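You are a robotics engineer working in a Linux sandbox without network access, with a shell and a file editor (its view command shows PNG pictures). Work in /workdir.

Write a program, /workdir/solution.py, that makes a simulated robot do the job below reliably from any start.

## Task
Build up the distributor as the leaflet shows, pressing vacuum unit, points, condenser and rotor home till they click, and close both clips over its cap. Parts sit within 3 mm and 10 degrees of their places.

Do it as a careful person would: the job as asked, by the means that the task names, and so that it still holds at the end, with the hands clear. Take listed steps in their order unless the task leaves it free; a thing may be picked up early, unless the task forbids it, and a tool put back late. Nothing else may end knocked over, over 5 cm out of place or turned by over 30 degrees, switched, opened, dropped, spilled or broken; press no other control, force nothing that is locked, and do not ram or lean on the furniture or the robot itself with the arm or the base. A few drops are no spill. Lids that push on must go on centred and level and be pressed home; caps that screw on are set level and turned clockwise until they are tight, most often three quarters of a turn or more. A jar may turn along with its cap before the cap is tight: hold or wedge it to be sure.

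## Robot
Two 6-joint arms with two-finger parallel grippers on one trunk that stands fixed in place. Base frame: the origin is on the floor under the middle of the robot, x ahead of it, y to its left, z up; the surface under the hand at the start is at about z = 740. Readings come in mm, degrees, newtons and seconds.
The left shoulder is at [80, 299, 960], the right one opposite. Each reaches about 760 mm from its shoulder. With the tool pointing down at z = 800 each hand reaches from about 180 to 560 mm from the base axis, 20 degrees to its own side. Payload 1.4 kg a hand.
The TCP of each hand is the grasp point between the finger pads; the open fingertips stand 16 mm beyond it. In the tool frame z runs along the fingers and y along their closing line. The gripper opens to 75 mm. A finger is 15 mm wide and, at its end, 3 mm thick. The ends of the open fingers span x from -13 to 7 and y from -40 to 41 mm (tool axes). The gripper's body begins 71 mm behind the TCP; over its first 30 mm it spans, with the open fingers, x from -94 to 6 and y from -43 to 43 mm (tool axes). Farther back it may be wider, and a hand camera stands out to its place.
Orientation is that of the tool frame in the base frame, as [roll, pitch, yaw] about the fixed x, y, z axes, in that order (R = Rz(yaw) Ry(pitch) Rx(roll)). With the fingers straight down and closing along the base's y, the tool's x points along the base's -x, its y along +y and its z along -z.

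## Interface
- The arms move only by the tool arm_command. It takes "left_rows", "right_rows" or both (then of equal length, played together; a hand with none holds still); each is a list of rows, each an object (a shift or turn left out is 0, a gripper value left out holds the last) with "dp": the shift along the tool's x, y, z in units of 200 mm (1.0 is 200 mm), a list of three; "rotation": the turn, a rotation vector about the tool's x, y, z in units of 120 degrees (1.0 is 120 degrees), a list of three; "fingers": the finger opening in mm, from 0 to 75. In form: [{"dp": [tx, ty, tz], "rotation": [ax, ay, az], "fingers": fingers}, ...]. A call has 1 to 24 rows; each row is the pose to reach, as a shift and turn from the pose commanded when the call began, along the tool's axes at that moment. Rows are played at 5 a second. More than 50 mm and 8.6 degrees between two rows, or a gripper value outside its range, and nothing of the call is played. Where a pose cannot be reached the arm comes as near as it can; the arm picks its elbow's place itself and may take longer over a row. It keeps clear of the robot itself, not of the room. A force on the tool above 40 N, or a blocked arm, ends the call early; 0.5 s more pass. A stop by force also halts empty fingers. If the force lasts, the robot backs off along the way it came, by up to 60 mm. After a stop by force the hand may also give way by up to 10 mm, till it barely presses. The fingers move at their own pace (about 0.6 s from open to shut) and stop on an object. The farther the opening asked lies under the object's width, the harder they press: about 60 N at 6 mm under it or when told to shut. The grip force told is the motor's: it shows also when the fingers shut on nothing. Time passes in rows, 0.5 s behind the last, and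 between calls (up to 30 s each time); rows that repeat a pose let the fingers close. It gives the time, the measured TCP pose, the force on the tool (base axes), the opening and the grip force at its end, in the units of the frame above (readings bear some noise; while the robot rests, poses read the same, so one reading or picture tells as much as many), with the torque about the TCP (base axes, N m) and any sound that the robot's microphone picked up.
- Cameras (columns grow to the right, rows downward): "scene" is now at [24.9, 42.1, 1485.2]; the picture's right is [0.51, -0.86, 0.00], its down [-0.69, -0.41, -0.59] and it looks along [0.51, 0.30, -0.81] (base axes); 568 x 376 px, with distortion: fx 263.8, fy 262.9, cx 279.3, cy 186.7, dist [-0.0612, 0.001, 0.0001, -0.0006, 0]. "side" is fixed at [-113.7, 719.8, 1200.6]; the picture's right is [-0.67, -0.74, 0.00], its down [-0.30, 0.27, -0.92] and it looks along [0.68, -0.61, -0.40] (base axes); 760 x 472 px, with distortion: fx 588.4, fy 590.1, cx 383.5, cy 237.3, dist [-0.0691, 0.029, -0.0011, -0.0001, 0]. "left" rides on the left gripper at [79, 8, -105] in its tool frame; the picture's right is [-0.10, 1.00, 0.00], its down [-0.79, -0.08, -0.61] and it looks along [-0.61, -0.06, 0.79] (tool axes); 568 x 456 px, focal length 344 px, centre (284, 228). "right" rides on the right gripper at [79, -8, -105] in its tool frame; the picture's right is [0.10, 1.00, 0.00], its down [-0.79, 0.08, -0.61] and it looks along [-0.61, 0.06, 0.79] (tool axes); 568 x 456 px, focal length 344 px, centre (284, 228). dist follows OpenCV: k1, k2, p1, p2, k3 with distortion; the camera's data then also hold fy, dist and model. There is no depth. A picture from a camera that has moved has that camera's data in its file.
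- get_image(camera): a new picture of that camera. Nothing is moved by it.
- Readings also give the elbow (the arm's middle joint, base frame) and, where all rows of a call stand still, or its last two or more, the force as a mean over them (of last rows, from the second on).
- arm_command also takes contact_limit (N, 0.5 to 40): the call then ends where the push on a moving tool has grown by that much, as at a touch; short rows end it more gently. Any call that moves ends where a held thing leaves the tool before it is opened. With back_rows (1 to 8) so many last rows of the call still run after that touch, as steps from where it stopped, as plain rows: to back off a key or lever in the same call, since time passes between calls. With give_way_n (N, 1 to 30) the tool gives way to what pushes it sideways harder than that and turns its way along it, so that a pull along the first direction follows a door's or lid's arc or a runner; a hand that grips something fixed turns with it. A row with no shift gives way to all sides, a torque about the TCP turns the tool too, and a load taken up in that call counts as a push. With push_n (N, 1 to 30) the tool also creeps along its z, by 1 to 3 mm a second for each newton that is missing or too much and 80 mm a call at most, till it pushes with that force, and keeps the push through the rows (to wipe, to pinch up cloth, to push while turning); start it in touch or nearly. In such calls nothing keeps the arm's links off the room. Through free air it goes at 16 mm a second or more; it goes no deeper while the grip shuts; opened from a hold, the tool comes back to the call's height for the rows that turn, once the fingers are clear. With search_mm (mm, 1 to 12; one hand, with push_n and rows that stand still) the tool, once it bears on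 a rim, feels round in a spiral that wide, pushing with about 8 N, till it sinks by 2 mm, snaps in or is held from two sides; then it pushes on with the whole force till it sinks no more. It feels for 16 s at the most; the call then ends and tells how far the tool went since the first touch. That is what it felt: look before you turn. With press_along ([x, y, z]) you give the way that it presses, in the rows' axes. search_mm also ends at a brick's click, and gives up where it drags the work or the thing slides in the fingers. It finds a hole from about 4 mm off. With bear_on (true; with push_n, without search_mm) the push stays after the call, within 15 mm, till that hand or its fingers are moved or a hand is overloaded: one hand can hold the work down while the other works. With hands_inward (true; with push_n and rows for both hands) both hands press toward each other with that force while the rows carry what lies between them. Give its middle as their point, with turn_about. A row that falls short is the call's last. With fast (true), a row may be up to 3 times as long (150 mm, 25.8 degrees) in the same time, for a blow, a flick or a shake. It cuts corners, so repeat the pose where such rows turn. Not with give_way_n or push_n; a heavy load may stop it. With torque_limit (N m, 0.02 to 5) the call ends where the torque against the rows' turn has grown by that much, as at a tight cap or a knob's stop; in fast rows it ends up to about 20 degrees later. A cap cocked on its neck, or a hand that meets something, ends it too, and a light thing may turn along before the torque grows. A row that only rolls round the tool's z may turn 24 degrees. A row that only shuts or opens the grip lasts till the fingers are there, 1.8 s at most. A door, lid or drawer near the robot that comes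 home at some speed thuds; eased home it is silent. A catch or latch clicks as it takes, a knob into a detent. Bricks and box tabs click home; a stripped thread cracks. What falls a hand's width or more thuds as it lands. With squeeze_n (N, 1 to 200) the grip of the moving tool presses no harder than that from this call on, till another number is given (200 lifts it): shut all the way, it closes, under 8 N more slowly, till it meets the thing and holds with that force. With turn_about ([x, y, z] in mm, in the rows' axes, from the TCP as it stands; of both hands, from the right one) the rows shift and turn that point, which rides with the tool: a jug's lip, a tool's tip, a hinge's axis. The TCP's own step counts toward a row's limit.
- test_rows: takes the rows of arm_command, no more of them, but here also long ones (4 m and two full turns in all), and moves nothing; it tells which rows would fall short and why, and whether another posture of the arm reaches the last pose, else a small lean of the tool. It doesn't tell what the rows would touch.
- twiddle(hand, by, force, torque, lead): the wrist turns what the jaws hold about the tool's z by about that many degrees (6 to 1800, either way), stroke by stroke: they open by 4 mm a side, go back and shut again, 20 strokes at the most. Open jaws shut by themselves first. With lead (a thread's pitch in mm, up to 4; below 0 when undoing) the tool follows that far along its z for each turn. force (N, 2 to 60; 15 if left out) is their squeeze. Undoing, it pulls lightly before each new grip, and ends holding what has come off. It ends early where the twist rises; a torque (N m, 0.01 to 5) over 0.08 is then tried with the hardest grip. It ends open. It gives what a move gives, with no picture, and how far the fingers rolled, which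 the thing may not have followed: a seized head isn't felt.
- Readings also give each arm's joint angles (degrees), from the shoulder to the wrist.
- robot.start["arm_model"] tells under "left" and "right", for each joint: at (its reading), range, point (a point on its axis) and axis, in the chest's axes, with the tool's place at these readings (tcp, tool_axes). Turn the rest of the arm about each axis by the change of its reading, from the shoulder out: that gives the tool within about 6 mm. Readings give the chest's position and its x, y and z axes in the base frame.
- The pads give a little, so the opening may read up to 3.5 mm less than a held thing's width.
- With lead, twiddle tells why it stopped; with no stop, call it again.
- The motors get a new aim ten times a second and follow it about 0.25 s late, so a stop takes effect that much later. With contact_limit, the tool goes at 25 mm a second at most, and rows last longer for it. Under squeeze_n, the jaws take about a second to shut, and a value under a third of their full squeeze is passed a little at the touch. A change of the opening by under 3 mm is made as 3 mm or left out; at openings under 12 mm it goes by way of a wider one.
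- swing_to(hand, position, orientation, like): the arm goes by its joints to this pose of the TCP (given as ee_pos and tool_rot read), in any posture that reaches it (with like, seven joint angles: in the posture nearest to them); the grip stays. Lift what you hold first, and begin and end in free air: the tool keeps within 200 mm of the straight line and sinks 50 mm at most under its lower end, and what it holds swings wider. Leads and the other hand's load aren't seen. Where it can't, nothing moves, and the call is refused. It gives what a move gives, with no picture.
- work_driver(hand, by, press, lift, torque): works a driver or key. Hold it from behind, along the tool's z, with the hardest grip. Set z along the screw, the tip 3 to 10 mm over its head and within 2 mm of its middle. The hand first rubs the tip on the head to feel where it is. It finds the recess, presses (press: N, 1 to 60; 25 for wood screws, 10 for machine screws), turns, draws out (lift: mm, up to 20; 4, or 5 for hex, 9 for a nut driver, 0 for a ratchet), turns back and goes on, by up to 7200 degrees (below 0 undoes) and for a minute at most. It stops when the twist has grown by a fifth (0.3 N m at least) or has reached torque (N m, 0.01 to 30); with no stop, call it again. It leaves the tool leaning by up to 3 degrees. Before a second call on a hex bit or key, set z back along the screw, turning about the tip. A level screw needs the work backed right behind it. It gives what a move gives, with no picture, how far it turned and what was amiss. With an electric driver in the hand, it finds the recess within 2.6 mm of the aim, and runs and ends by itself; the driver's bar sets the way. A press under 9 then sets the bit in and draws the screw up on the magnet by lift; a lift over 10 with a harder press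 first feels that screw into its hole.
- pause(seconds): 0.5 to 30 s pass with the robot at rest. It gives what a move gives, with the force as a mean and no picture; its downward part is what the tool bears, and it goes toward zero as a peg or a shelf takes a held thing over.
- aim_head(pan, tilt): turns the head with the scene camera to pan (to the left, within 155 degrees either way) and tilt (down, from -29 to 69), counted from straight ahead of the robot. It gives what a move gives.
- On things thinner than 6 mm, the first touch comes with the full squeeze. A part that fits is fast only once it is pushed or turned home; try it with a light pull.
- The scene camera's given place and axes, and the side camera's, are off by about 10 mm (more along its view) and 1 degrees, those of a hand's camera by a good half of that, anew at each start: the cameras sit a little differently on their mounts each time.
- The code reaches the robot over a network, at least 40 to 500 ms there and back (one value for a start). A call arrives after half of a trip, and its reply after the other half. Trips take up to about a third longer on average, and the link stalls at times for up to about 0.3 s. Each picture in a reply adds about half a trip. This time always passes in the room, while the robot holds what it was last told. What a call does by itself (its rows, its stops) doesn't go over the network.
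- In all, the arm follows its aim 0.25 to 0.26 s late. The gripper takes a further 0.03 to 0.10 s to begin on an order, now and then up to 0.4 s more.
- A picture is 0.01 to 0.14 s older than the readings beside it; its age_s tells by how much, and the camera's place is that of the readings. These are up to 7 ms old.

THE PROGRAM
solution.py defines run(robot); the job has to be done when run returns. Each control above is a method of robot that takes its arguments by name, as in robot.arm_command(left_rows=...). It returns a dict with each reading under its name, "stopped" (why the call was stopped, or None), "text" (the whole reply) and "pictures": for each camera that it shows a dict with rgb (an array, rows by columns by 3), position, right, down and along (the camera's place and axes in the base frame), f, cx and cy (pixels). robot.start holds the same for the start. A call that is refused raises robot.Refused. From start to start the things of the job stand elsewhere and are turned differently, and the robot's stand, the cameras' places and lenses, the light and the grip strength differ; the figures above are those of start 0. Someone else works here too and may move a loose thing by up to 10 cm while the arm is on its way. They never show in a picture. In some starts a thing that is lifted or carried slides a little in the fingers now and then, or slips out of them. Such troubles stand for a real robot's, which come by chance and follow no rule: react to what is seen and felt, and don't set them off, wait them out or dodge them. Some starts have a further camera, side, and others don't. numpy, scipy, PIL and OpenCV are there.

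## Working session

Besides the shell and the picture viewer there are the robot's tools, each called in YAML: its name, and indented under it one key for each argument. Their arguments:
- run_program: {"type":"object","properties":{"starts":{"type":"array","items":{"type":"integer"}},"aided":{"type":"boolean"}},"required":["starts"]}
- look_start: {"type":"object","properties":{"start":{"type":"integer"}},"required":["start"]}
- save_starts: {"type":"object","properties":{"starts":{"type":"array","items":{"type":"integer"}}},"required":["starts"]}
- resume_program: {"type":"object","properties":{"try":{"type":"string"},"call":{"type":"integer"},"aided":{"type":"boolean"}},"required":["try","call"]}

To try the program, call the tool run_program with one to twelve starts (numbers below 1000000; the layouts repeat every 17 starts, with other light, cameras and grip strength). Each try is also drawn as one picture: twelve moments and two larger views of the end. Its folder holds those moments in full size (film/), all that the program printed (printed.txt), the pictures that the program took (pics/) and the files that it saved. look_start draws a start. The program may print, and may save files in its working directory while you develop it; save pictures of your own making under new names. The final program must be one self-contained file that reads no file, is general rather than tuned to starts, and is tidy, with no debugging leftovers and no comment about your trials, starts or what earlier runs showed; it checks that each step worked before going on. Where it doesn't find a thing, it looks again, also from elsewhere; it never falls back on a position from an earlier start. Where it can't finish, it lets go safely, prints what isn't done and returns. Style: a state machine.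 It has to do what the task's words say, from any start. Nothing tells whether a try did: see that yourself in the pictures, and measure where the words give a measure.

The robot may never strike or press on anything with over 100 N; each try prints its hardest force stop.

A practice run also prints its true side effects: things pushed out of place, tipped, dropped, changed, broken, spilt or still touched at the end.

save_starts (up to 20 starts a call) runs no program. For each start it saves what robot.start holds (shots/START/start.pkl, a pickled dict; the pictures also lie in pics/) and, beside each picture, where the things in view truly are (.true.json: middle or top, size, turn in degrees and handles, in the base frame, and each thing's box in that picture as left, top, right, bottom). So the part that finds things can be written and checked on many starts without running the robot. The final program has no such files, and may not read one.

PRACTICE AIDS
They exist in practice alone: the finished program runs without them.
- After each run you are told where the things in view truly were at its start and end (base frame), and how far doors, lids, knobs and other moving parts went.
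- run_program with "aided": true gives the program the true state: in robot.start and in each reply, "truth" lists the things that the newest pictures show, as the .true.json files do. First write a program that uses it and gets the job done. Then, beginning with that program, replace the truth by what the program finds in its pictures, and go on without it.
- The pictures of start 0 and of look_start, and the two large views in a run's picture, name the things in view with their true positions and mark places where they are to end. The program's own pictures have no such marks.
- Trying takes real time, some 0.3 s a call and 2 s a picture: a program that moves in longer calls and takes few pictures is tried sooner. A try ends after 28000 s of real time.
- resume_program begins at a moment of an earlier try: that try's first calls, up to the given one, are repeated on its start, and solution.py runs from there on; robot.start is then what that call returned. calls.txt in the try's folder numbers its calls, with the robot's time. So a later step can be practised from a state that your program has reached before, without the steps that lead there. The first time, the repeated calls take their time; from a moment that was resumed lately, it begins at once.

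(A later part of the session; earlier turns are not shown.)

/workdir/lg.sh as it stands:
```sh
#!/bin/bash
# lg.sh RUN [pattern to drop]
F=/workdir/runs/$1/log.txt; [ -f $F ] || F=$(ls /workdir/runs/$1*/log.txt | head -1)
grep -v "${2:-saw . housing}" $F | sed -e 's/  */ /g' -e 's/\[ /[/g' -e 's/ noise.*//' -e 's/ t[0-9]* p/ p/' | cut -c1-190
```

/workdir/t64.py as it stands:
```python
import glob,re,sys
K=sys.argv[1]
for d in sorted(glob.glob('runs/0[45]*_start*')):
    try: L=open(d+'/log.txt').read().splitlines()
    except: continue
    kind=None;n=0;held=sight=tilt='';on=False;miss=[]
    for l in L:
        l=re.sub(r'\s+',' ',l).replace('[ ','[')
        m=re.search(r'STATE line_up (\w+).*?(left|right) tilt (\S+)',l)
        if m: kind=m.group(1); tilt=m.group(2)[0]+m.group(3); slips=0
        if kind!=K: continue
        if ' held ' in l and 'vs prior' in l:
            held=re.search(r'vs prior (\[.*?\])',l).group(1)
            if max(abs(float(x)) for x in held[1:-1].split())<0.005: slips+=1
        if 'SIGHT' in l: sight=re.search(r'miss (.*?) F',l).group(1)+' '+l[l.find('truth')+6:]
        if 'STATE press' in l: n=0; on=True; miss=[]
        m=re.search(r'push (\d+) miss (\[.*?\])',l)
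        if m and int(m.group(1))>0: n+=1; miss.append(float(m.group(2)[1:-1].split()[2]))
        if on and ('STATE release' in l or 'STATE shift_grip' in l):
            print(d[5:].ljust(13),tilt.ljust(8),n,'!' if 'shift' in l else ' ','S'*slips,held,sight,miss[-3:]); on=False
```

```bash
cd /workdir && cat src/d_arm.py src/g_crew.py
```

```text
# ----------------------------------------------------------------------------------------------
# The arms: kinematics, and moves that allow for soft joints with friction
# ----------------------------------------------------------------------------------------------

JOINT_LOW = np.array([-148, -88, 22, -88, 2, -118.0])
JOINT_HIGH = np.array([173, 118, 175, 88, 178, 118.0])
STIFFNESS = np.array([80, 80, 80, 10, 10, 10]) * DEG
FRICTION = np.array([0.32, 0.7, 0.32, 0.27, 0.35, 0.3])
BACKLASH = 0.1
FOREARM, FOREARM_ANGLE = math.hypot(245, 60), heading((245, 60))

# An arm's errors: the shift of its foot, its joints' zeros, their sag per metre of lever, and the
# step from the wrist's nominal tool to the fingers.
ERRORS_MEAN = np.array([0] * 9 + [0, 1.5, 0.3, 4.5, 4.5, 0] + [-1.9, 0, -1.8, 0, 0, 0])
ERRORS_SPREAD = np.array([9, 9, 6] + [1.5, 1.5, 1.5, 2.5, 2, 2] + [0.01, 0.8, 0.8, 2.5, 3, 0.01]
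                         + [1, 1, 1.5, 0.2, 0.2, 0.2])


class Setback(Exception):
    """A step did not go as planned."""


def link_frames(side, joints):
    """The frames of the six joints and of the tool."""
    frames = [pose(rz(-side * joints[0]), (60, 300 * side, 960))]
    for link in ((ry(joints[1]), (20, 0, 0)), (ry(joints[2] - 90), (0, 0, 264)), (ry(joints[3] - 90), (245, 0, 60)),
                 (rx(side * (joints[4] - 90)), (0, 0, -74)), (rz(side * joints[5]),), (DOWN, (-44, 0, -166.3))):
        frames.append(frames[-1] @ pose(*link))
    return np.array(frames)


def joint_axes(side, frames):
    return frames[range(6), :3, [2, 1, 1, 1, 0, 2]] * np.array([-side, 1, 1, 1, side, side])[:, None]


def joint_slopes(side, frames, frame):
    """The step that a frame on the hand takes, in its own axes, per degree of each joint."""
    axes = joint_axes(side, frames)
    shifts = np.cross(axes, frame[:3, 3] - frames[:6, :3, 3]) * DEG
    return np.hstack([shifts @ frame[:3, :3], axes @ frame[:3, :3]]).T


def levers(side, joints):
    """The lever of the hand's weight about each joint, in metres."""
    frames = link_frames(side, joints)
    reach, axes = carry(frames[6], (-34, 0, -100)) - frames[:6, :3, 3], joint_axes(side, frames)
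    return (reach[:, 0] * axes[:, 1] - reach[:, 1] * axes[:, 0]) / 1000


def nominal_joints(side, tool):
    """The joint angles for a tool pose, or None where it is out of reach."""
    wrist = carry(tool, (-44, 0, -166.3)) - (60, 300 * side, 960)
    turn = rz(-heading(wrist)) @ tool[:3, :3] @ DOWN
    pitch, roll = heading((turn[2, 2], turn[0, 2])), -math.asin(min(max(turn[1, 2], -1), 1)) / DEG
    out, up = math.hypot(*wrist[:2]) - 20 + 74 * sin(pitch), wrist[2] + 74 * cos(pitch)
    straight = (out ** 2 + up ** 2 - 264 ** 2 - FOREARM ** 2) / (2 * 264 * FOREARM)
    if abs(straight) > 1:
        return None
    bend = math.acos(straight) / DEG
    shoulder = heading((up, out)) - heading((264 + FOREARM * straight, FOREARM * sin(bend)))
    elbow = bend + FOREARM_ANGLE
    return np.array([-side * heading(wrist), shoulder, elbow, wrap(pitch - shoulder - elbow + 180),
                     90 + side * roll, side * heading((turn[1, 1], turn[1, 0]))])


def joint_room(joints):
    """How many degrees the joint nearest to its limit has left."""
    return -1.0 if joints is None else float(np.minimum(joints - JOINT_LOW, JOINT_HIGH - joints).min())


def nominal_mount(side):
    along = unit([-0.6092, -0.0597 * side, 0.7907])
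    down = unit(np.cross(along, [-0.0975 * side, 0.9952, 0]))
    return pose(np.array([np.cross(down, along), down, along]).T, (79.3, 7.7 * side, -104.8))


class Link:
    """The line to the robot: keeps the newest readings and counts the clicks heard, less the pops."""

    def __init__(self, robot):
        self.robot, self.readings, self.clicks = robot, robot.start, 0

    def call(self, control, **arguments):
        try:
            self.readings = getattr(self.robot, control)(**arguments)
        except self.robot.Refused as refusal:
            raise Setback(f"{control} was refused: {refusal}") from None
        return self.listen(self.readings)

    def listen(self, reply):
        heard = str(reply.get("heard"))
        self.clicks += heard.count("snap") + heard.count("click") - heard.count("pop")
        return reply

    def picture(self, camera):
        return Picture(self.listen(self.robot.get_image(camera=camera))["pictures"][camera])


class Arm:
    """One arm. Joint angles are those that it reads; poses are the true ones, as far as known."""

    def __init__(self, link, name):
        self.link, self.name, self.side = link, name, 1 if name == "left" else -1
        self.foot = np.array([60, 300 * self.side, TABLE])
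        self.errors = ERRORS_MEAN.copy()
        self.mount = nominal_mount(self.side)
        self.lead, self.drift, self.slack = np.array([FRICTION, -FRICTION]), np.zeros(6), np.zeros(6)
        self.aim, self.aim_known = self.joints, False
        self.load, self.tweak, self.barred = None, np.eye(4), []

    def reading(self, key):
        return self.link.readings[f"{self.name}_{key}"]

    @property
    def joints(self):
        turn = Rotation.from_euler("xyz", self.reading("tool_rot"), degrees=True).as_matrix()
        joints = np.delete(self.reading("joint angles"), 2)
        frames = link_frames(self.side, joints)
        slopes = joint_slopes(self.side, frames, frames[6])
        miss = step_between(frames[6], pose(turn, self.reading("ee_pos")))
        trust = slopes.T * [0.2, 0.2, 0.2, 1, 1, 1]
        return joints + np.linalg.solve(trust @ slopes + np.eye(6), trust @ miss) + self.slack

    @property
    def opening(self):
        return self.reading("opening")

    @property
    def tool(self):
        return self.tool_at(self.joints) @ self.tweak

    def true_frames(self, joints):
        frames = link_frames(self.side, joints + self.errors[3:9] + self.errors[9:15] * levers(self.side, joints))
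        frames[:, :3, 3] += self.errors[:3]
        frames[6] = frames[6] @ step_pose(self.errors[15:])
        return frames

    def tool_at(self, joints):
        return self.true_frames(joints)[6]

    def camera_slopes(self, joints):
        """The camera's pose, and the step that it takes for each of the arm's errors."""
        frames = self.true_frames(joints)
        camera = frames[6] @ self.mount
        slopes = joint_slopes(self.side, frames, camera)
        return camera, np.hstack([np.vstack([camera[:3, :3].T, np.zeros((3, 3))]), slopes,
                                  slopes * levers(self.side, joints), adjoint(inv(self.mount))])

    def joints_for(self, tool):
        """The joint angles that truly put the tool there, or None."""
        bare = shift(*-self.errors[:3]) @ tool @ inv(step_pose(self.errors[15:]))
        joints = nominal_joints(self.side, bare)
        if joints is None:
            return None
        joints -= self.errors[3:9]
        return joints - self.errors[9:15] * levers(self.side, joints)

    def reach(self, tool):
        joints = self.joints_for(tool @ inv(self.tweak))
        if joint_room(joints) < 0:
            raise Setback(f"the {self.name} arm cannot reach a pose")
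        return joints

    def strain(self, force, point, joints=None):
        """How far the joints must be aimed beyond their places to press with a force at a point."""
        slopes = joint_slopes(self.side, self.true_frames(self.joints if joints is None else joints), pose(at=point))
        return slopes[:3].T @ force / (1000 * DEG * STIFFNESS)

    def burden(self):
        """The strain that carries the load."""
        if self.load is None:
            return np.zeros(6)
        return self.strain(self.load.kind.weight * UP, carry(self.tool, self.load.middle))

    def play(self, aims, fingers=None, **options):
        """Aims the joints at these angles in turn, five a second."""
        steps, last, self.drift = [], self.aim, np.zeros(6)
        for aim in aims:
            aim = np.clip(aim, JOINT_LOW - [0, 0, 4, 0, 0, 0], JOINT_HIGH)
            way = step_between(link_frames(self.side, last)[6], link_frames(self.side, aim)[6])
            count = math.ceil(max(norm(way[:3]) / 44, norm(way[3:]) / 8, 0.5))
            steps += list(np.linspace(last, aim, count + 1)[1:])
            last = aim
        self.take_up_slack(steps)
        for first in range(0, len(steps), 24):
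            start = link_frames(self.side, self.aim)[6]
            ways = [step_between(start, link_frames(self.side, aim)[6]) for aim in steps[first:first + 24]]
            rows = [{"dp": (way[:3] / 200).tolist(), "rotation": (way[3:] / 120).tolist()} for way in ways]
            if fingers is not None:
                rows[0]["fingers"] = float(fingers)
            reply = self.link.call("arm_command", **{f"{self.name}_rows": rows}, **options)
            self.aim = steps[first + len(rows) - 1]
            if reply["stopped"] or "out of reach" in reply["text"]:
                self.aim, self.aim_known = self.joints, False
                self.barred += [self.aim] * ("would meet" in reply["text"])
                raise Setback(f"the {self.name} arm was stopped: {reply['stopped'] or 'out of reach'}")

    def take_up_slack(self, aims):
        """Follows the backlash of the first joint, the one that no weight holds to one side."""
        link, drag = self.joints[0], FRICTION[0] - BACKLASH
        motor = link - self.slack[0]
        for aim in aims:
            motor = np.clip(motor, aim[0] - drag, aim[0] + drag)
            link = np.clip(link, motor - BACKLASH, motor + BACKLASH)
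        self.slack[0] = link - motor

    def swing(self, joints):
        """Goes to these joint angles through free air, which also makes the aim known."""
        tool = link_frames(self.side, joints)[6]
        angles = Rotation.from_matrix(tool[:3, :3]).as_euler("xyz", degrees=True)
        self.take_up_slack([joints])
        reply = self.link.call("swing_to", hand=self.name, position=tool[:3, 3].tolist(),
                               orientation=angles.tolist(), like=np.insert(joints, 2, 0).tolist())
        self.aim_known = not reply["stopped"]
        self.aim = joints if self.aim_known else self.joints

    def set_fingers(self, opening, **options):
        self.play([self.aim] * 4, fingers=min(max(opening, 0), 75), **options)

    def line(self, goal, pace):
        """Joint angles along a straight line to a tool pose, at so many millimetres a row."""
        start = self.tool
        way = step_between(start, goal)
        count = math.ceil(max(norm(way[:3]), 3 * norm(way[3:]), 0.01) / pace)
        return [self.reach(blend(start, goal, k / count)) for k in range(1, count + 1)]

    def follow(self, path, load=0, free=True):
        """Goes along joint angles, aiming each joint ahead by as much as friction holds it back."""
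        start, strain = self.joints, self.burden() + load
        lag = self.aim - start - self.burden()
        leads = np.where(self.drift == [[1], [-1]], lag, self.lead)
        lead, ways, place, aims = np.clip(lag, leads[1], leads[0]), np.zeros(6), start, []
        for index, joints in enumerate(path):
            ahead = path[min(index + 3, len(path) - 1)] - place
            ways = np.where(np.abs(ahead) > 0.06, np.sign(ahead), ways)
            lead = np.select([ways > 0, ways < 0], leads, lead)
            if not aims:
                rows = math.ceil(np.abs(start + lead + strain - self.aim).max() / 0.4)
                aims += list(np.linspace(self.aim, start + lead + strain, min(rows, 6) + 1)[1:])
            aims.append(joints + lead + strain)
            place = joints
        self.play(aims)
        if free:
            lag = self.aim - self.joints - strain
            self.drift = ways * (ways * (self.joints - start) > 0.1) * (np.abs(lag) < FRICTION + 1)
            self.lead += 0.2 * (self.drift == [[1], [-1]]) * (lag - self.lead)

    def bear(self, stages, point):
        """Eases the aim from stage to stage, each of them joint angles and a force to press with at a point."""
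        aims = [self.aim]
        for joints, force in stages:
            strain = self.strain(force, point)
            aim = joints + strain + np.clip(2 * strain, self.lead[1], self.lead[0]) + self.burden()
            aims += list(np.linspace(aims[-1], aim, min(math.ceil(np.abs(aim - aims[-1]).max() / 0.8), 6) + 2)[1:])
        self.play(aims[1:])

    def go(self, corners):
        """Goes briskly from one set of joint angles to the next, and slows down toward the last."""
        path, self.drift = [self.joints], np.zeros(6)
        for corner in corners:
            way = step_between(self.tool_at(path[-1]), self.tool_at(corner))
            count = math.ceil(max(norm(way[:3]) / 28, norm(way[3:]) / 6.5, np.abs(corner - path[-1]).max() / 6) - 0.02)
            path += list(np.linspace(path[-1], corner, count + 1)[1:])
        if len(path) > 1:
            self.follow(path[1:-1] + [path[-2] + share * (path[-1] - path[-2]) for share in (0.6, 0.85, 1)], free=False)

    def glide(self, goal, pace=1.5, free=True):
        """Goes straight to a pose. Free means that nothing ought to touch the hand on its way."""
        self.follow(self.line(goal, pace), free=free)
        if free and self.miss(goal) > 15:
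            raise Setback(f"the {self.name} hand is held up")

    def miss(self, goal):
        return norm(carry(self.tool - goal, (0, 0, 10)))

    def settle(self, goal, tolerance):
        """Glides to a pose, and again while the readings show the fingertips too far from it."""
        for _ in range(4):
            self.glide(goal)
            if self.miss(goal) < tolerance:
                break
# ----------------------------------------------------------------------------------------------
# Moving about and looking
# ----------------------------------------------------------------------------------------------

LOOSE = [CAP, PLATE, SHAFT, VACUUM, ROTOR, BLOCK, POINTS, WEIGHT, WEIGHT, CONDENSER]


def clip_frame(housing, side, angle):
    return housing @ pose(rz(90 - 90 * side)) @ pose(rx(-angle), CLIP_PIVOT)


class Crew:
    """The two arms, of which one works while the other is parked, and what they know of the bench."""

    def __init__(self, robot):
        self.link = Link(robot)
        self.arms = [Arm(self.link, name) for name in ("left", "right")]
        self.world = World(self.arms)
        self.floor, self.working, self.visited, self.clips = 130, None, [], {}

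    @property
    def housing(self):
        return self.world.find(HOUSING)[0]

    @staticmethod
    def parking(arm):
        return nominal_joints(arm.side, pose(DOWN, (200, 420 * arm.side, 980)))

    def park(self):
        if self.working:
            self.travel(self.working, self.parking(self.working))
            # A stop of either arm moves the aims of both, so that of a parked arm cannot be trusted.
            self.working.aim_known, self.working = False, None

    def travel(self, arm, goal, opening=None):
        """Takes an arm to joint angles on a route clear of everything known."""
        if self.working is not arm:
            self.park()
        self.working = arm
        paths = (route(self.world.things, arm, goal, self.floor, care) for care in (1, 0.6, 0.3, 0.1))
        path = goal is not None and next(filter(None, paths), None)
        if not path:
            raise Setback(f"the {arm.name} arm finds no route")
        arm.tweak = np.eye(4)
        if not arm.aim_known:
            arm.go(path[:1])
            with contextlib.suppress(Setback):
                arm.swing(path[0])
        arm.go(path)
        if opening is not None and abs(arm.opening - opening) > 2:
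            arm.set_fingers(opening)

    @staticmethod
    def rise(arm, height):
        joints = raised(arm, arm.tool, height)
        if joints is not None:
            arm.go([joints])

    def look(self, arm):
        for old in self.world.views if not self.floor else []:
            old.picture = old.cover = None
        view = View(arm, self.link.picture(arm.name))
        if arm.load is None and len(self.world.mounts[arm]) < 5:
            self.world.measure_mount(view)
        return view

    def look_at(self, point, distance, arms=None, worth=None):
        """Looks at a point from a good place that has not been used for it before."""
        options = []
        for arm in arms or self.arms:
            for cost, joints in viewpoints(self.world.things, arm, point, distance, self.floor):
                repeats = sum(other is arm and np.abs(joints - seen).max() < 12 for other, seen in self.visited[-12:])
                cost += 2 * repeats + 0.5 * (arm is not self.working) + norm(point - arm.foot) / 200
                options.append((cost - (worth(arm, joints) if worth else 0), arm, joints))
        for _, arm, joints in sorted(options, key=lambda option: option[0])[:6]:
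            if arm is not self.working or route(self.world.things, arm, joints, self.floor):
                self.visited.append((arm, joints))
                self.travel(arm, joints)
                return self.look(arm)
        return None

    def sweep(self, interest, limit):
        """Yields views of the bench that go where the interest is greatest and use it up."""
        interest = interest.astype(np.float32)
        for _ in range(limit):
            smooth = cv2.GaussianBlur(interest, (0, 0), 40 / GRID_PACE)
            point = GRID[np.unravel_index(smooth.argmax(), smooth.shape)]
            interest *= 1 - 0.6 * (np.linalg.norm(GRID - point, axis=2) < 70)
            view = self.look_at(point, 350) or self.look_at(point, 430)
            if view:
                yield view
                interest *= 1 - 0.8 * self.shown(view)

    def shown(self, view):
        """The part of the grid that a view shows well."""
        self.world.cover(view)
        return cv2.erode(view.shows(GRID)[1].astype(np.uint8), np.ones((13, 13), np.uint8))

    def bench(self, depth=250):
        """The part of the grid that belongs to the job: round the housing and not under the leaflet."""
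        x, y, _ = np.moveaxis(carry(inv(self.housing.frame), GRID), -1, 0)
        behind, beside, _ = np.moveaxis(carry(inv(self.world.find(LEAFLET)[0].frame), GRID), -1, 0)
        return (np.abs(x) < depth) & (np.abs(y) < 470) & ((behind < 0) | (np.abs(beside) > 210))

    def spot(self, view, kinds, region, anyhow=False):
        """Adds the things of these kinds that a view shows in a region to the map."""
        for kind in kinds:
            self.world.cover(view)
            rests = kind.rests if anyhow or kind is SHAFT else kind.rests[:2 if kind is POINTS else 1]
            fit = best_of(self.world.identify(view, kind, point, rests) for point in self.world.spots(view, kind, region))
            if fit:
                self.world.add(view, kind, fit)

    def missing(self, kinds):
        return [kind for index, kind in enumerate(kinds) if kinds[:index].count(kind) >= len(self.world.find(kind))]

    def find_housing(self):
        ahead = (GRID[..., 0] > 320) & (np.linalg.norm(GRID[..., :2], axis=2) < 680)
        for view in self.sweep(ahead * np.exp(-(GRID[..., 1] / 400) ** 2) * (GRID[..., 0] < 560), 16):
            self.spot(view, [HOUSING], ahead)
            if self.world.find(HOUSING):
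                return view
        raise Setback("the housing was not found")

    def calibrate(self, arm):
        """Looks at the housing from the places that tell most about an arm's errors."""
        def worth(_, joints):
            slopes = self.world.slopes_to(arm, joints, self.housing) / VIEW_NOISE[:, None]
            return 0.5 * np.linalg.slogdet(np.eye(6) + slopes @ self.world.covariance @ slopes.T)[1]

        views = []
        for _ in range(7):
            view = (self.look_at(self.housing.middle, 250, [arm], worth)
                    or self.look_at(self.housing.middle, 400, [arm], worth))
            fit = view and self.world.fit(view, self.housing)
            fit = fit and fit.slide().settle().best_turn(HOUSING.alike)
            if fit and fit.plausible:
                self.world.record(view, self.housing, fit)
                views.append(view)
            if view is None or len(views) == 4:
                break
        return views

    def survey(self):
        """Finds the housing, learns the arms' errors by it, and finds the leaflet and the parts."""
        self.world, self.working = World(self.arms), None
        for arm in sorted(self.arms, key=lambda arm: -arm.side * arm.tool[1, 3]):
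            arm.swing(self.parking(arm))
            arm.aim_known = False
        views = [self.find_housing()]
        self.world.things.append(Thing(LEAFLET, self.housing.frame @ shift(110, 0, 0)))
        for arm in sorted(self.arms, key=lambda arm: arm is not self.working):
            views += self.calibrate(arm)
        self.housing.anchor(np.eye(6) * 0.02 ** 2)
        self.clips = {side: Thing(CLIP, clip_frame(self.housing.frame, side, CLIP_OPEN), np.diag(CLIP_SPREAD ** 2))
                      for side in (1, -1)}
        self.world.things += self.clips.values()
        self.world.place_leaflet(views)
        interest = self.bench().astype(float)
        for view in views:
            self.spot(view, self.missing(LOOSE), self.bench())
            interest *= 1 - 0.8 * self.shown(view)
        for count, view in enumerate(self.sweep(interest, 20)):
            views.append(view)
            self.study(view, self.missing(LOOSE), self.bench(), anyhow=count > 9)
            if not self.missing(LOOSE):
                break
        self.world.place_leaflet(views)
        self.floor = 0

    def study(self, view, kinds, region, anyhow):
        """Measures the large things that a view shows and looks for those that are missing."""
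        for kind in (HOUSING, CAP, PLATE):
            for thing in self.world.find(kind):
                self.world.track(view, thing)
        self.spot(view, kinds, region, anyhow)

    def clip_angle(self, view, side):
        """The angle at which a view shows a clip, or None where it is not made out."""
        clip, fits = self.clips[side], {}
        for angle in range(CLIP_OPEN, -1, -15):
            clip.frame = clip_frame(self.housing.frame, side, angle)
            fits[angle] = self.world.measure(view, clip)
        angle = max(filter(fits.get, fits), key=lambda angle: fits[angle].score, default=None)
        clip.frame = clip_frame(self.housing.frame, side, angle or 0)
        return angle
```

```bash
cd /workdir && python3 t64.py condenser 2>&1 | tail -40; ./lg.sh 055_start133 | grep -n -i "setback" 
```

```text
044_start51   l0/0     2    [0.33 -0.51 -1.27 -0.37 -0.03 -0.22] [-0.32 -0.76 1.51] rot [0.2 -0.3 0.3] [([513.0, 148.0, 828.0], 90.0, 0)] [1.5, 0.2]
044_start52   l9/10    3    [-0.26 0.06 -0.13 0.1 -0.13 -1.15] [0.53 -0.73 1.24] rot [-0.1 0.1 1.8] [([514.0, 149.0, 828.0], -89.0, 1)] [0.5, 0.5, -0.6]
044_start54   r0/0     4    [-0.5 0.16 -0.92 0.26 -0.06 -0.33] [0.07 -0.5 1.15] rot [0.1 0.1 0. ] [([468.0, -328.0, 828.0], 46.0, 0)] [0.8, 0.6, -0.8]
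044_start58   l0/0     2    [0.28 -0.09 -1.02 -0.22 0.14 -0.01] [-0.62 -0.3 1.06] rot [-0.3 0.7 0.6] [([512.0, 150.0, 828.0], 90.0, 0)] [0.6, -1.0]
044_start65   r0/-1    4    [-0.04 -0.03 -0.51 0.39 -0. 0.11] [-0. -0.72 1.26] rot [-0.2 0.2 0.3] [([468.0, -327.0, 828.0], -136.0, 0)] [1.1, 1.0, -0.3]
048_start38   r9/9     3    [-0.32 0.02 0.21 0.31 -0.04 -0.27] [-0.37 -1.27 2.8 ] rot [-0.3 -0.3 0. ] [([462.0, -1.0, 828.0], 90.0, 1)] [2.0, 2.0, 0.5]
048_start42   l0/0     4    [0.44 -0.16 -0.75 -0.08 -0.05 0.36] [0.33 -0.82 0.01] rot [-0. 0.1 0.4] [([414.0, 50.0, 828.0], 90.0, 1)] [-0.9, -1.2, -2.4]
050_start101  l0/0     2    [-0.31 -0.12 -1.12 -0.39 0.07 0.11] [0.61 -0.15 0.91] rot [0.3 -0.2 0.8] [([513.0, 150.0, 828.0], -89.0, 0)] [-0.1, -0.7]
050_start102  l0/-1    2    [0.64 -0.16 -0.75 -0.44 0. 0.55] [-0.13 0.13 0.4 ] rot [-0. 0. -0.] [([513.0, 149.0, 828.0], 91.0, 1)] [-0.3, -1.4]
050_start103  l0/-1    2    [0.09 -0.06 -0.46 0.08 -0.04 -0.24] [-0.19 -1.11 1.55] rot [0.1 -0. 0.4] [([513.0, 148.0, 828.0], 89.0, 1)] [0.8, -0.0]
050_start104  l27/27   2    [0.35 0.02 0.56 0.04 0.02 0.02] [0.07 0.35 1.65] rot [-0.1 -0.7 0.5] [([464.0, -100.0, 828.0], 91.0, 0)] [1.2, -0.5]
050_start105  r0/0     2    [-0.83 0.07 -0.62 -0.18 -0. -0.26] [0.28 -0.99 1.2 ] rot [-0.2 0.4 0.7] [([468.0, -328.0, 828.0], -135.0, 0)] [1.1, -0.2]
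050_start106  r9/9     2    [-0.28 -0.03 -1.17 -0.1 -0.05 0.34] [0.04 0.02 0.56] rot [-0.1 0.3 -0.2] [([464.0, -2.0, 828.0], -88.0, 1)] [0.0, -0.7]
050_start107  l0/-1    2    [0.79 -0.07 -0.23 -0.18 0.03 0.24] [-0.04 -0.45 1.02] rot [-0. 0.1 -0.1] [([512.0, 149.0, 828.0], -90.0, 1)] [0.6, -0.6]
050_start108  l0/0     3    [0.04 -0.02 -0.78 0.16 -0. 0.22] [0.41 -0.82 1.03] rot [0.1 0.6 0.3] [([513.0, 198.0, 828.0], -89.0, 0)] [0.9, 0.5, -0.4]
050_start109  l0/0     3    [0.13 -0.08 -0.87 0.05 0.15 0.25] [-0.21 -0.44 -0.08] rot [0. 0.1 0.3] [([512.0, 150.0, 828.0], 90.0, 1)] [0.0, 0.0, -1.1]
050_start110  l0/1     3    [-0.19 -0.25 -0.12 -0.57 0.08 0.37] [-0.29 -0.75 1.63] rot [0. 0.1 0. ] [([413.0, 48.0, 828.0], 91.0, 1)] [0.6, 0.6, -0.7]
050_start111  l9/9     2   S [0. 0. -0. 0. 0. 0.] [-0.2 0.58 1.92] rot [1.8 -0.1 0.8] [([513.0, 99.0, 828.0], 91.0, 0)] [1.1, 0.4]
053_start112  l-9/-9   12 ! S [-0.79 -0.28 0.79 -0.49 1.16 1.09] [0.09 -1.58 2.45] rot [-2. 0.2 -0.2] [([513.0, 49.0, 829.0], 91.0, 2)] [2.4, 2.0, 1.9]
053_start115  l9/9     2    [-0.66 0.04 -0.42 0.01 -0.04 -0.26] [-0.24 -0.5 1.27] rot [-0.2 0.1 -0.3] [([462.0, 50.0, 828.0], 89.0, 0)] [0.8, -0.3]
053_start117  l9/9     2    [0.03 -0.09 -0.61 -0.09 -0.03 0.34] [-0. -0.62 1.48] rot [-0.1 -0.4 -0.7] [([514.0, 100.0, 828.0], 92.0, 1)] [1.2, 0.0]
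054_start116  r0/0     2    [0.12 0.42 -0.74 0.03 0.01 -0.72] [-0.22 -0.64 0.39] rot [-0.3 0.2 0.6] [([468.0, -329.0, 828.0], -134.0, 0)] [0.1, -0.8]
054_start118  l0/-1    3    [-0.11 -0.05 -1.41 0.19 0.14 0.27] [0.04 -0.12 1.26] rot [0.2 0.1 -0.1] [([513.0, 149.0, 828.0], 90.0, 1)] [0.8, 1.3, 0.1]
054_start119  l0/-1    3    [0.95 -0.09 -0.09 -0.16 0.1 -0.03] [0.24 -0.66 0.93] rot [-0.1 0. 0. ] [([513.0, 148.0, 828.0], 90.0, 0)] [0.8, 0.4, -0.4]
054_start120  l8/9     3    [0.14 -0.16 -0.13 -0.36 -0.04 0.18] [0.28 -0.53 1.11] rot [0. -0.1 0.1] [([513.0, 149.0, 828.0], -89.0, 0)] [0.7, 0.7, -0.5]
054_start121  r0/1     3    [-0.31 0.03 -0.4 -0.21 -0.03 0.29] [0.21 -0.68 1.6 ] rot [-0.2 -0.2 -0.1] [([463.0, -101.0, 828.0], 90.0, 0)] [0.8, 1.0, -0.2]
054_start122  r0/0     2    [-0.55 0.11 -0.66 -0.18 -0.02 -0.13] [-0.01 -0.42 1.1 ] rot [0. -0.5 0.6] [([468.0, -329.0, 828.0], 46.0, 0)] [0.4, -0.4]
054_start123  r9/8     3    [-0.56 -0.03 -1.1 -0.03 -0.09 0.41] [0.15 -0.49 1.12] rot [-0.2 0.3 -0.5] [([463.0, -1.0, 828.0], -90.0, 1)] [0.4, 0.5, -0.7]
055_start100  l9/9     3    [0.13 -0.16 -0.66 -0.28 -0.04 0.64] [0.18 -0.16 0.84] rot [-0.2 -0.5 -1.1] [([513.0, 100.0, 828.0], -90.0, 1)] [-0.4, -0.4, -1.2]
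055_start124  l0/0     3    [0.14 -0.09 -0.35 -0.22 0.03 0.23] [-0.25 -0.65 1.68] rot [0.4 -0.2 -0.4] [([512.0, 149.0, 828.0], -90.0, 1)] [1.6, 1.2, 0.0]
055_start125  l0/0     3    [-0.39 -0.06 -0.79 0.11 0.12 0.34] [0.35 0.44 0.49] rot [0.2 0.5 0.4] [([514.0, 199.0, 828.0], 93.0, 0)] [-0.7, -0.3, -1.6]
055_start126  l0/0     3    [0.45 -0.06 -0.53 0.12 0.12 0.26] [0.03 -0.83 1.53] rot [-0.4 -0.1 0.3] [([513.0, 150.0, 828.0], 91.0, 1)] [1.2, 1.1, -0.0]
055_start127  l0/1     4    [-0.53 -0.21 -0.85 -0.2 0.1 0.46] [0.52 -0.45 0.95] rot [0.2 -0. 0.3] [([414.0, 50.0, 828.0], 92.0, 1)] [-0.0, 0.1, -1.7]
055_start128  l9/10    3    [0.38 -0.02 -0.31 0.01 0. -0.3 ] [0.15 -0.46 1.3 ] rot [-0.4 -0.1 0.8] [([513.0, 100.0, 828.0], 90.0, 0)] [0.6, 0.6, -0.6]
055_start129  l18/18   2    [-0.66 -0.17 -0.14 0.19 -0.02 0.14] [0.3 -0.02 1.4 ] rot [-0.1 0.1 -0.1] [([513.0, 49.0, 828.0], -90.0, 1)] [1.1, -0.4]
055_start130  l0/0     2    [0.36 -0.24 -0.27 -0.36 0.06 0.69] [0.5 -1.08 1.51] rot [-0.2 0.2 -0.1] [([513.0, 199.0, 828.0], -89.0, 0)] [1.3, -0.1]
055_start131  l18/18   3    [-0.38 -0.03 0.37 -0.09 0.01 0.18] [0.23 0.44 2.33] rot [-0. -0.2 0.2] [([414.0, -52.0, 828.0], 93.0, 1)] [2.0, 2.0, 0.9]
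055_start132  l9/9     3    [-0.64 -0.17 -0.43 0.43 0.02 0.8 ] [1.11 -0.22 1.32] rot [-0. 0.4 0.2] [([464.0, 50.0, 828.0], 92.0, 1)] [-0.1, 0.3, -1.0]
055_start133  r0/-1    2    [0.11 0.08 -0.56 0.26 0.01 -0.04] [-0.15 -0.02 0.29] rot [-0.2 -0. 0.6] [([468.0, -328.0, 828.0], 45.0, 1)] [-0.0, -1.6]
055_start134  l9/9     2    [-0.51 -0.1 -0.78 -0.25 -0.09 0.45] [-0.36 0.77 1.73] rot [-0.1 -0.7 -0.9] [([512.0, 99.0, 828.0], 90.0, 1)] [0.5, -0.6]
221:[222 p48] SETBACK press the condenser does not click
270:[263 p56] SETBACK approach the shaft is no longer where it was
569:[504 p111] SETBACK line_up the right arm was stopped: stopped in row 7 (right hand): the held thing left the tool; the commanded pose is now the measured one
```

```bash
cd /workdir && ./lg.sh 055_start133 | sed -n 170,262p | cut -c1-260
```

```text
[179 p42] push 0 miss [0.6 1.4 0.7] F [-0.7 0. 0.6] clicks 2
[181 p42] glide [0. -0.1 -2.2] lag [-0.2 -1.1 -0.2 0.2 0.1 -0.1]
[182 p42] STATE check 
[182 p42] STATE choose 
[182 p42] STATE approach condenser right tilt 0/0 w24 cost 0.2 final True firm True shoved False from [543.16 -181.64 748.45] to [465.39 -335.73 818.43]
[185 p43] saw r condenser 0.54 0.47 1.00 at [542.59 -180.92 748.46] miss [0. 0. 0.08 0. -0.01 -0. ]
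[185 p43] STATE grip 
[186 p43] glide [0.2 0.3 -1.6] lag [0.1 0.6 0.2 -0.1 0.1 0.4]
[187 p44] saw r condenser 0.53 0.35 1.00 at [542.42 -181. 748.48] miss [-0.31 -0.05 0.2 -0. -0. 0.06]
[188 p44] glide [-0.2 -0.3 2.6] lag [-0.3 1. -0.1 -0.2 -0.3 0.2]
[189 p44] glide [-3. -1. -3.8] lag [-0.3 0.7 -0.3 -0.4 -0.3 -0.4]
[190 p44] glide [3.6 1.2 0.2] lag [-0.2 -1.1 0.4 -0.3 -0.1 -0.2]
[191 p44] glide [1.2 0.8 -1.9] lag [0.1 -1. 0.3 0. 0. 0.1]
[192 p44] glide [-2.7 -0.6 -4.1] lag [-0.3 -0.9 -0.2 0.6 -0.3 -0.4]
[194 p44] glide [-1.3 -0.7 -3.2] lag [-0.3 -1. -0.5 0.5 -0.3 -0.2]
[196 p45] held condenser 0.53 0.48 0.98 vs prior [-0.57 0.2 -0.49 0.38 -0.08 -0.57] open 23.1
[196 p45] STATE convey 
[196 p45] STATE line_up condenser right tilt 0/-1 w24 cost 2.3 final True firm True shoved False from [542.42 -181. 748.48] to [465.38 -335.72 818.42]
[198 p46] held condenser 0.58 0.73 0.99 vs prior [-0.42 0.12 -0.95 0.28 0.05 -0.03] open 23.1
[198 p46] saw r plate 0.54 0.88 0.51 at [481.07 -315.16 823.23] miss [0.11 0.13 -0.2 -0.01 -0. 0.11]
[198 p46] SIGHT miss [0.11 0.27 27.95] rot [-0.1 -0.1 -0.5] F [-0.1 -0.7 1. ] truth [([469.0, -328.0, 855.0], -135.0, 1)]
[199 p46] glide [1.2 0.4 0. ] lag [-0.3 0.5 0.5 -0.4 -0.3 -0.4]
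[200 p47] held condenser 0.56 0.74 0.98 vs prior [-0.52 0.17 -0.69 0.3 -0.1 -0.32] open 23.1
[200 p47] saw r plate 0.58 0.53 0.45 at [481.07 -315.16 823.25] miss [0.05 -0.01 0.12 0.06 -0.07 0.09]
[200 p47] SIGHT miss [0.73 1.35 12.07] rot [0.1 -0.1 0.2] F [-0.5 0.6 0.3] truth [([470.0, -328.0, 839.0], -135.0, 1)]
[200 p47] STATE insert 
[201 p47] glide [-0.9 0.3 -2.8] lag [-0.3 0.6 -0.2 0.3 -0.3 0.1]
[202 p47] glide [-1.2 0.1 -0.6] lag [-0.3 0.7 -0.5 0.3 -0.3 -0.4]
[203 p47] glide [2. 0.6 -0.7] lag [-0.4 0.3 0.1 -0.2 -0.3 -0.4]
[204 p47] glide [2.5 0.3 -0.1] lag [-0.2 -1. 0.6 -0.2 -0.1 -0.4]
[205 p47] glide [0.1 -0.3 1. ] lag [-0.2 -0.9 0.3 0.1 0.1 -0.4]
[206 p47] glide [-0.1 -0.3 1.1] lag [-0.2 0.7 0.5 -0.5 -0.4 -0.4]
[207 p47] wiggle [0.1 -0.4 2. ] -> [-0.7 0. 1.4] F [-2.2 0.7 2.3]
[208 p48] held condenser 0.57 0.77 0.97 vs prior [-0.41 0.15 -0.92 0.35 0.01 -0.38] open 23.1
[208 p48] saw r plate 0.58 0.62 0.41 at [481.04 -315.15 823.24] miss [-0.23 -0.06 -0.17 -0.06 -0.04 -0.03]
[208 p48] SIGHT miss [-0.06 -0.29 2.05] rot [-0.2 0.1 0.2] F [-2.2 0.7 2.3] truth [([468.0, -329.0, 829.0], -135.0, 0)]
[209 p48] glide [0.1 -0.2 2.5] lag [-0.3 0.8 0.6 -0.8 -0.4 0.1]
[209 p48] STATE press 
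[210 p48] wiggle [0.2 -0.1 2.5] -> [-0.2 -0.1 1.8] F [-2.6 0.4 4. ]
[211 p48] push 8 miss [0.2 0.2 1.8] F [0.3 0.5 5.4] clicks 2
[212 p48] push 14 miss [0.1 0.1 1.9] F [-1.4 -0.6 5.8] clicks 2
[213 p48] push 19 miss [0.1 1.5 1.9] F [0.2 0.7 7.1] clicks 2
[214 p48] push 24 miss [0.2 0.4 2. ] F [1.1 0. 5.7] clicks 2
[215 p48] push 24 miss [0.1 -0.1 1.7] F [0.8 -0.3 8. ] clicks 2
[216 p48] push 24 miss [-0.4 -0.2 1.9] F [-3.6 1. 3.4] clicks 2
[217 p48] push 29 miss [-0.1 -0.5 2. ] F [-0.2 1.4 4.6] clicks 2
[218 p48] push 29 miss [-0.4 -0.2 1.8] F [-1. 0.2 4.5] clicks 2
[219 p48] push 29 miss [0. -0.4 1.9] F [-0.3 0.3 5.9] clicks 2
[220 p48] push 34 miss [0.1 -1.7 1.9] F [0.3 1.4 6.1] clicks 2
[221 p48] push 34 miss [0.5 -0.4 2.1] F [2.2 1. 5.9] clicks 2
[222 p48] push 34 miss [-0.3 -0.4 1.8] F [-3.7 -0.6 3.8] clicks 2
[222 p48] SETBACK press the condenser does not click
[222 p48] STATE recover 
[224 p48] glide [-0.4 -0.9 -0.7] lag [0.4 -0.9 -0.2 0.2 0.3 -0.4]
[224 p48] STATE convey 
[224 p48] STATE set_down condenser right tilt 0/0 w24 cost 0.3 final False firm True shoved False from [542.42 -181.02 748.48] to [326.66 -233.31 740.07]
[226 p49] held condenser 0.54 0.29 0.98 vs prior [-0.56 0.06 -0.76 0.08 -0.13 -0.15] open 22.8
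[227 p49] glide [0.5 0.1 -1.3] lag [-0.2 0.4 0.2 0.1 0.2 -0.3]
[228 p49] glide [1. -0.2 1.7] lag [-0.1 0.7 0.4 -0.3 0.3 -0.3]
[230 p49] glide [-0.3 -0.2 0.6] lag [-0.1 -0.4 -0.6 0.5 0.2 -0.2]
[230 p49] STATE choose 
[230 p49] STATE approach condenser right tilt 0/0 w24 cost 0.2 final True firm True shoved False from [326.66 -233.31 748.45] to [465.41 -335.73 818.42]
[233 p50] saw r condenser 0.59 0.33 1.00 at [328.51 -234.6 748.46] miss [0. -0. 0.17 -0. -0.01 -0. ]
[233 p50] STATE grip 
[234 p50] glide [-0.6 0.3 -0.6] lag [-0.4 0.7 -0.1 0.1 -0.4 -0.2]
[235 p51] saw r condenser 0.58 0.25 1.00 at [328.34 -234.61 748.48] miss [-0.34 0.13 0.24 0. 0.02 0.35]
[236 p51] glide [-0.7 0.3 -0.1] lag [-0.4 0.5 0.1 -0.4 -0.4 -0.5]
[237 p51] glide [0.4 0.3 -0.5] lag [-0.2 0.4 0. 0. -0.1 -0.3]
[239 p51] glide [-1.1 -0.3 -0.5] lag [-0.3 -0.7 -0.6 0.5 -0.2 -0.3]
[241 p52] held condenser 0.55 0.58 0.98 vs prior [0.03 0.12 -0.32 -0.04 -0.06 -0.09] open 22.8
[241 p52] STATE convey 
[241 p52] STATE line_up condenser right tilt 0/-1 w24 cost 0.4 final True firm True shoved False from [328.34 -234.61 748.48] to [465.41 -335.73 818.42]
[244 p53] held condenser 0.54 0.70 0.98 vs prior [0.24 0.04 -0.76 -0.04 0.09 0.09] open 22.8
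[244 p53] saw r plate 0.56 0.79 0.52 at [481.01 -315.15 823.22] miss [-0.12 -0.25 -0.16 0.01 -0. -0.04]
[244 p53] SIGHT miss [0.91 -0.51 32.27] rot [0.2 0.2 -0.3] F [-0.7 0.4 0.5] truth [([468.0, -329.0, 859.0], 45.0, 1)]
[245 p53] glide [0.1 -0.1 1.1] lag [-0.2 0.7 0.1 -0.2 -0.4 -0.3]
[246 p54] held condenser 0.58 0.74 0.99 vs prior [0.08 0.11 -0.46 0.3 -0.01 -0.03] open 22.8
[246 p54] saw r plate 0.58 0.79 0.48 at [480.99 -315.16 823.24] miss [-0.04 -0.24 0.18 0.05 -0.01 0.03]
[246 p54] SIGHT miss [0.92 -0.09 13.07] rot [-0. 0.6 0.1] F [-2.2 0.2 -0.8] truth [([469.0, -329.0, 840.0], 45.0, 0)]
[246 p54] STATE insert 
[247 p54] glide [-0. -0.6 0.6] lag [-0.2 1. -0.1 -0. -0.3 -0.2]
[248 p54] glide [0.4 -0.9 -0.6] lag [0.3 0.9 -0.1 0.1 0.1 0.2]
[249 p54] glide [-0.1 0.4 -0.1] lag [0.2 -0.8 0.1 0.2 -0.3 0.1]
[250 p54] glide [-0.4 0.7 0. ] lag [0.2 1. -0.4 0.3 -0.1 -0. ]
[251 p54] wiggle [-0.8 0.3 0.9] -> [0.2 -0.3 0.1] F [-1.7 -0.3 2.5]
[252 p55] held condenser 0.61 0.77 0.92 vs prior [0.11 0.08 -0.56 0.26 0.01 -0.04] open 22.8
[252 p55] saw r plate 0.57 0.65 0.43 at [481.03 -315.13 823.26] miss [0.02 0.36 0.16 0.05 -0.01 -0. ]
[252 p55] SIGHT miss [-0.15 -0.02 0.29] rot [-0.2 -0. 0.6] F [-1.7 -0.3 2.5] truth [([468.0, -328.0, 828.0], 45.0, 1)]
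[253 p55] glide [-0.6 -0.1 0.8] lag [-0.3 1. -0.6 0.4 0.1 0. ]
[253 p55] STATE press 
[254 p55] wiggle [-0.3 -0.5 0.8] -> [-0.7 0.2 -0. ] F [0.1 -0.1 4.8]
[255 p55] push 8 miss [-0.3 1.6 -0. ] F [-1.5 0.4 3.4] clicks 2
[256 p55] TEXT None snap [] []
```

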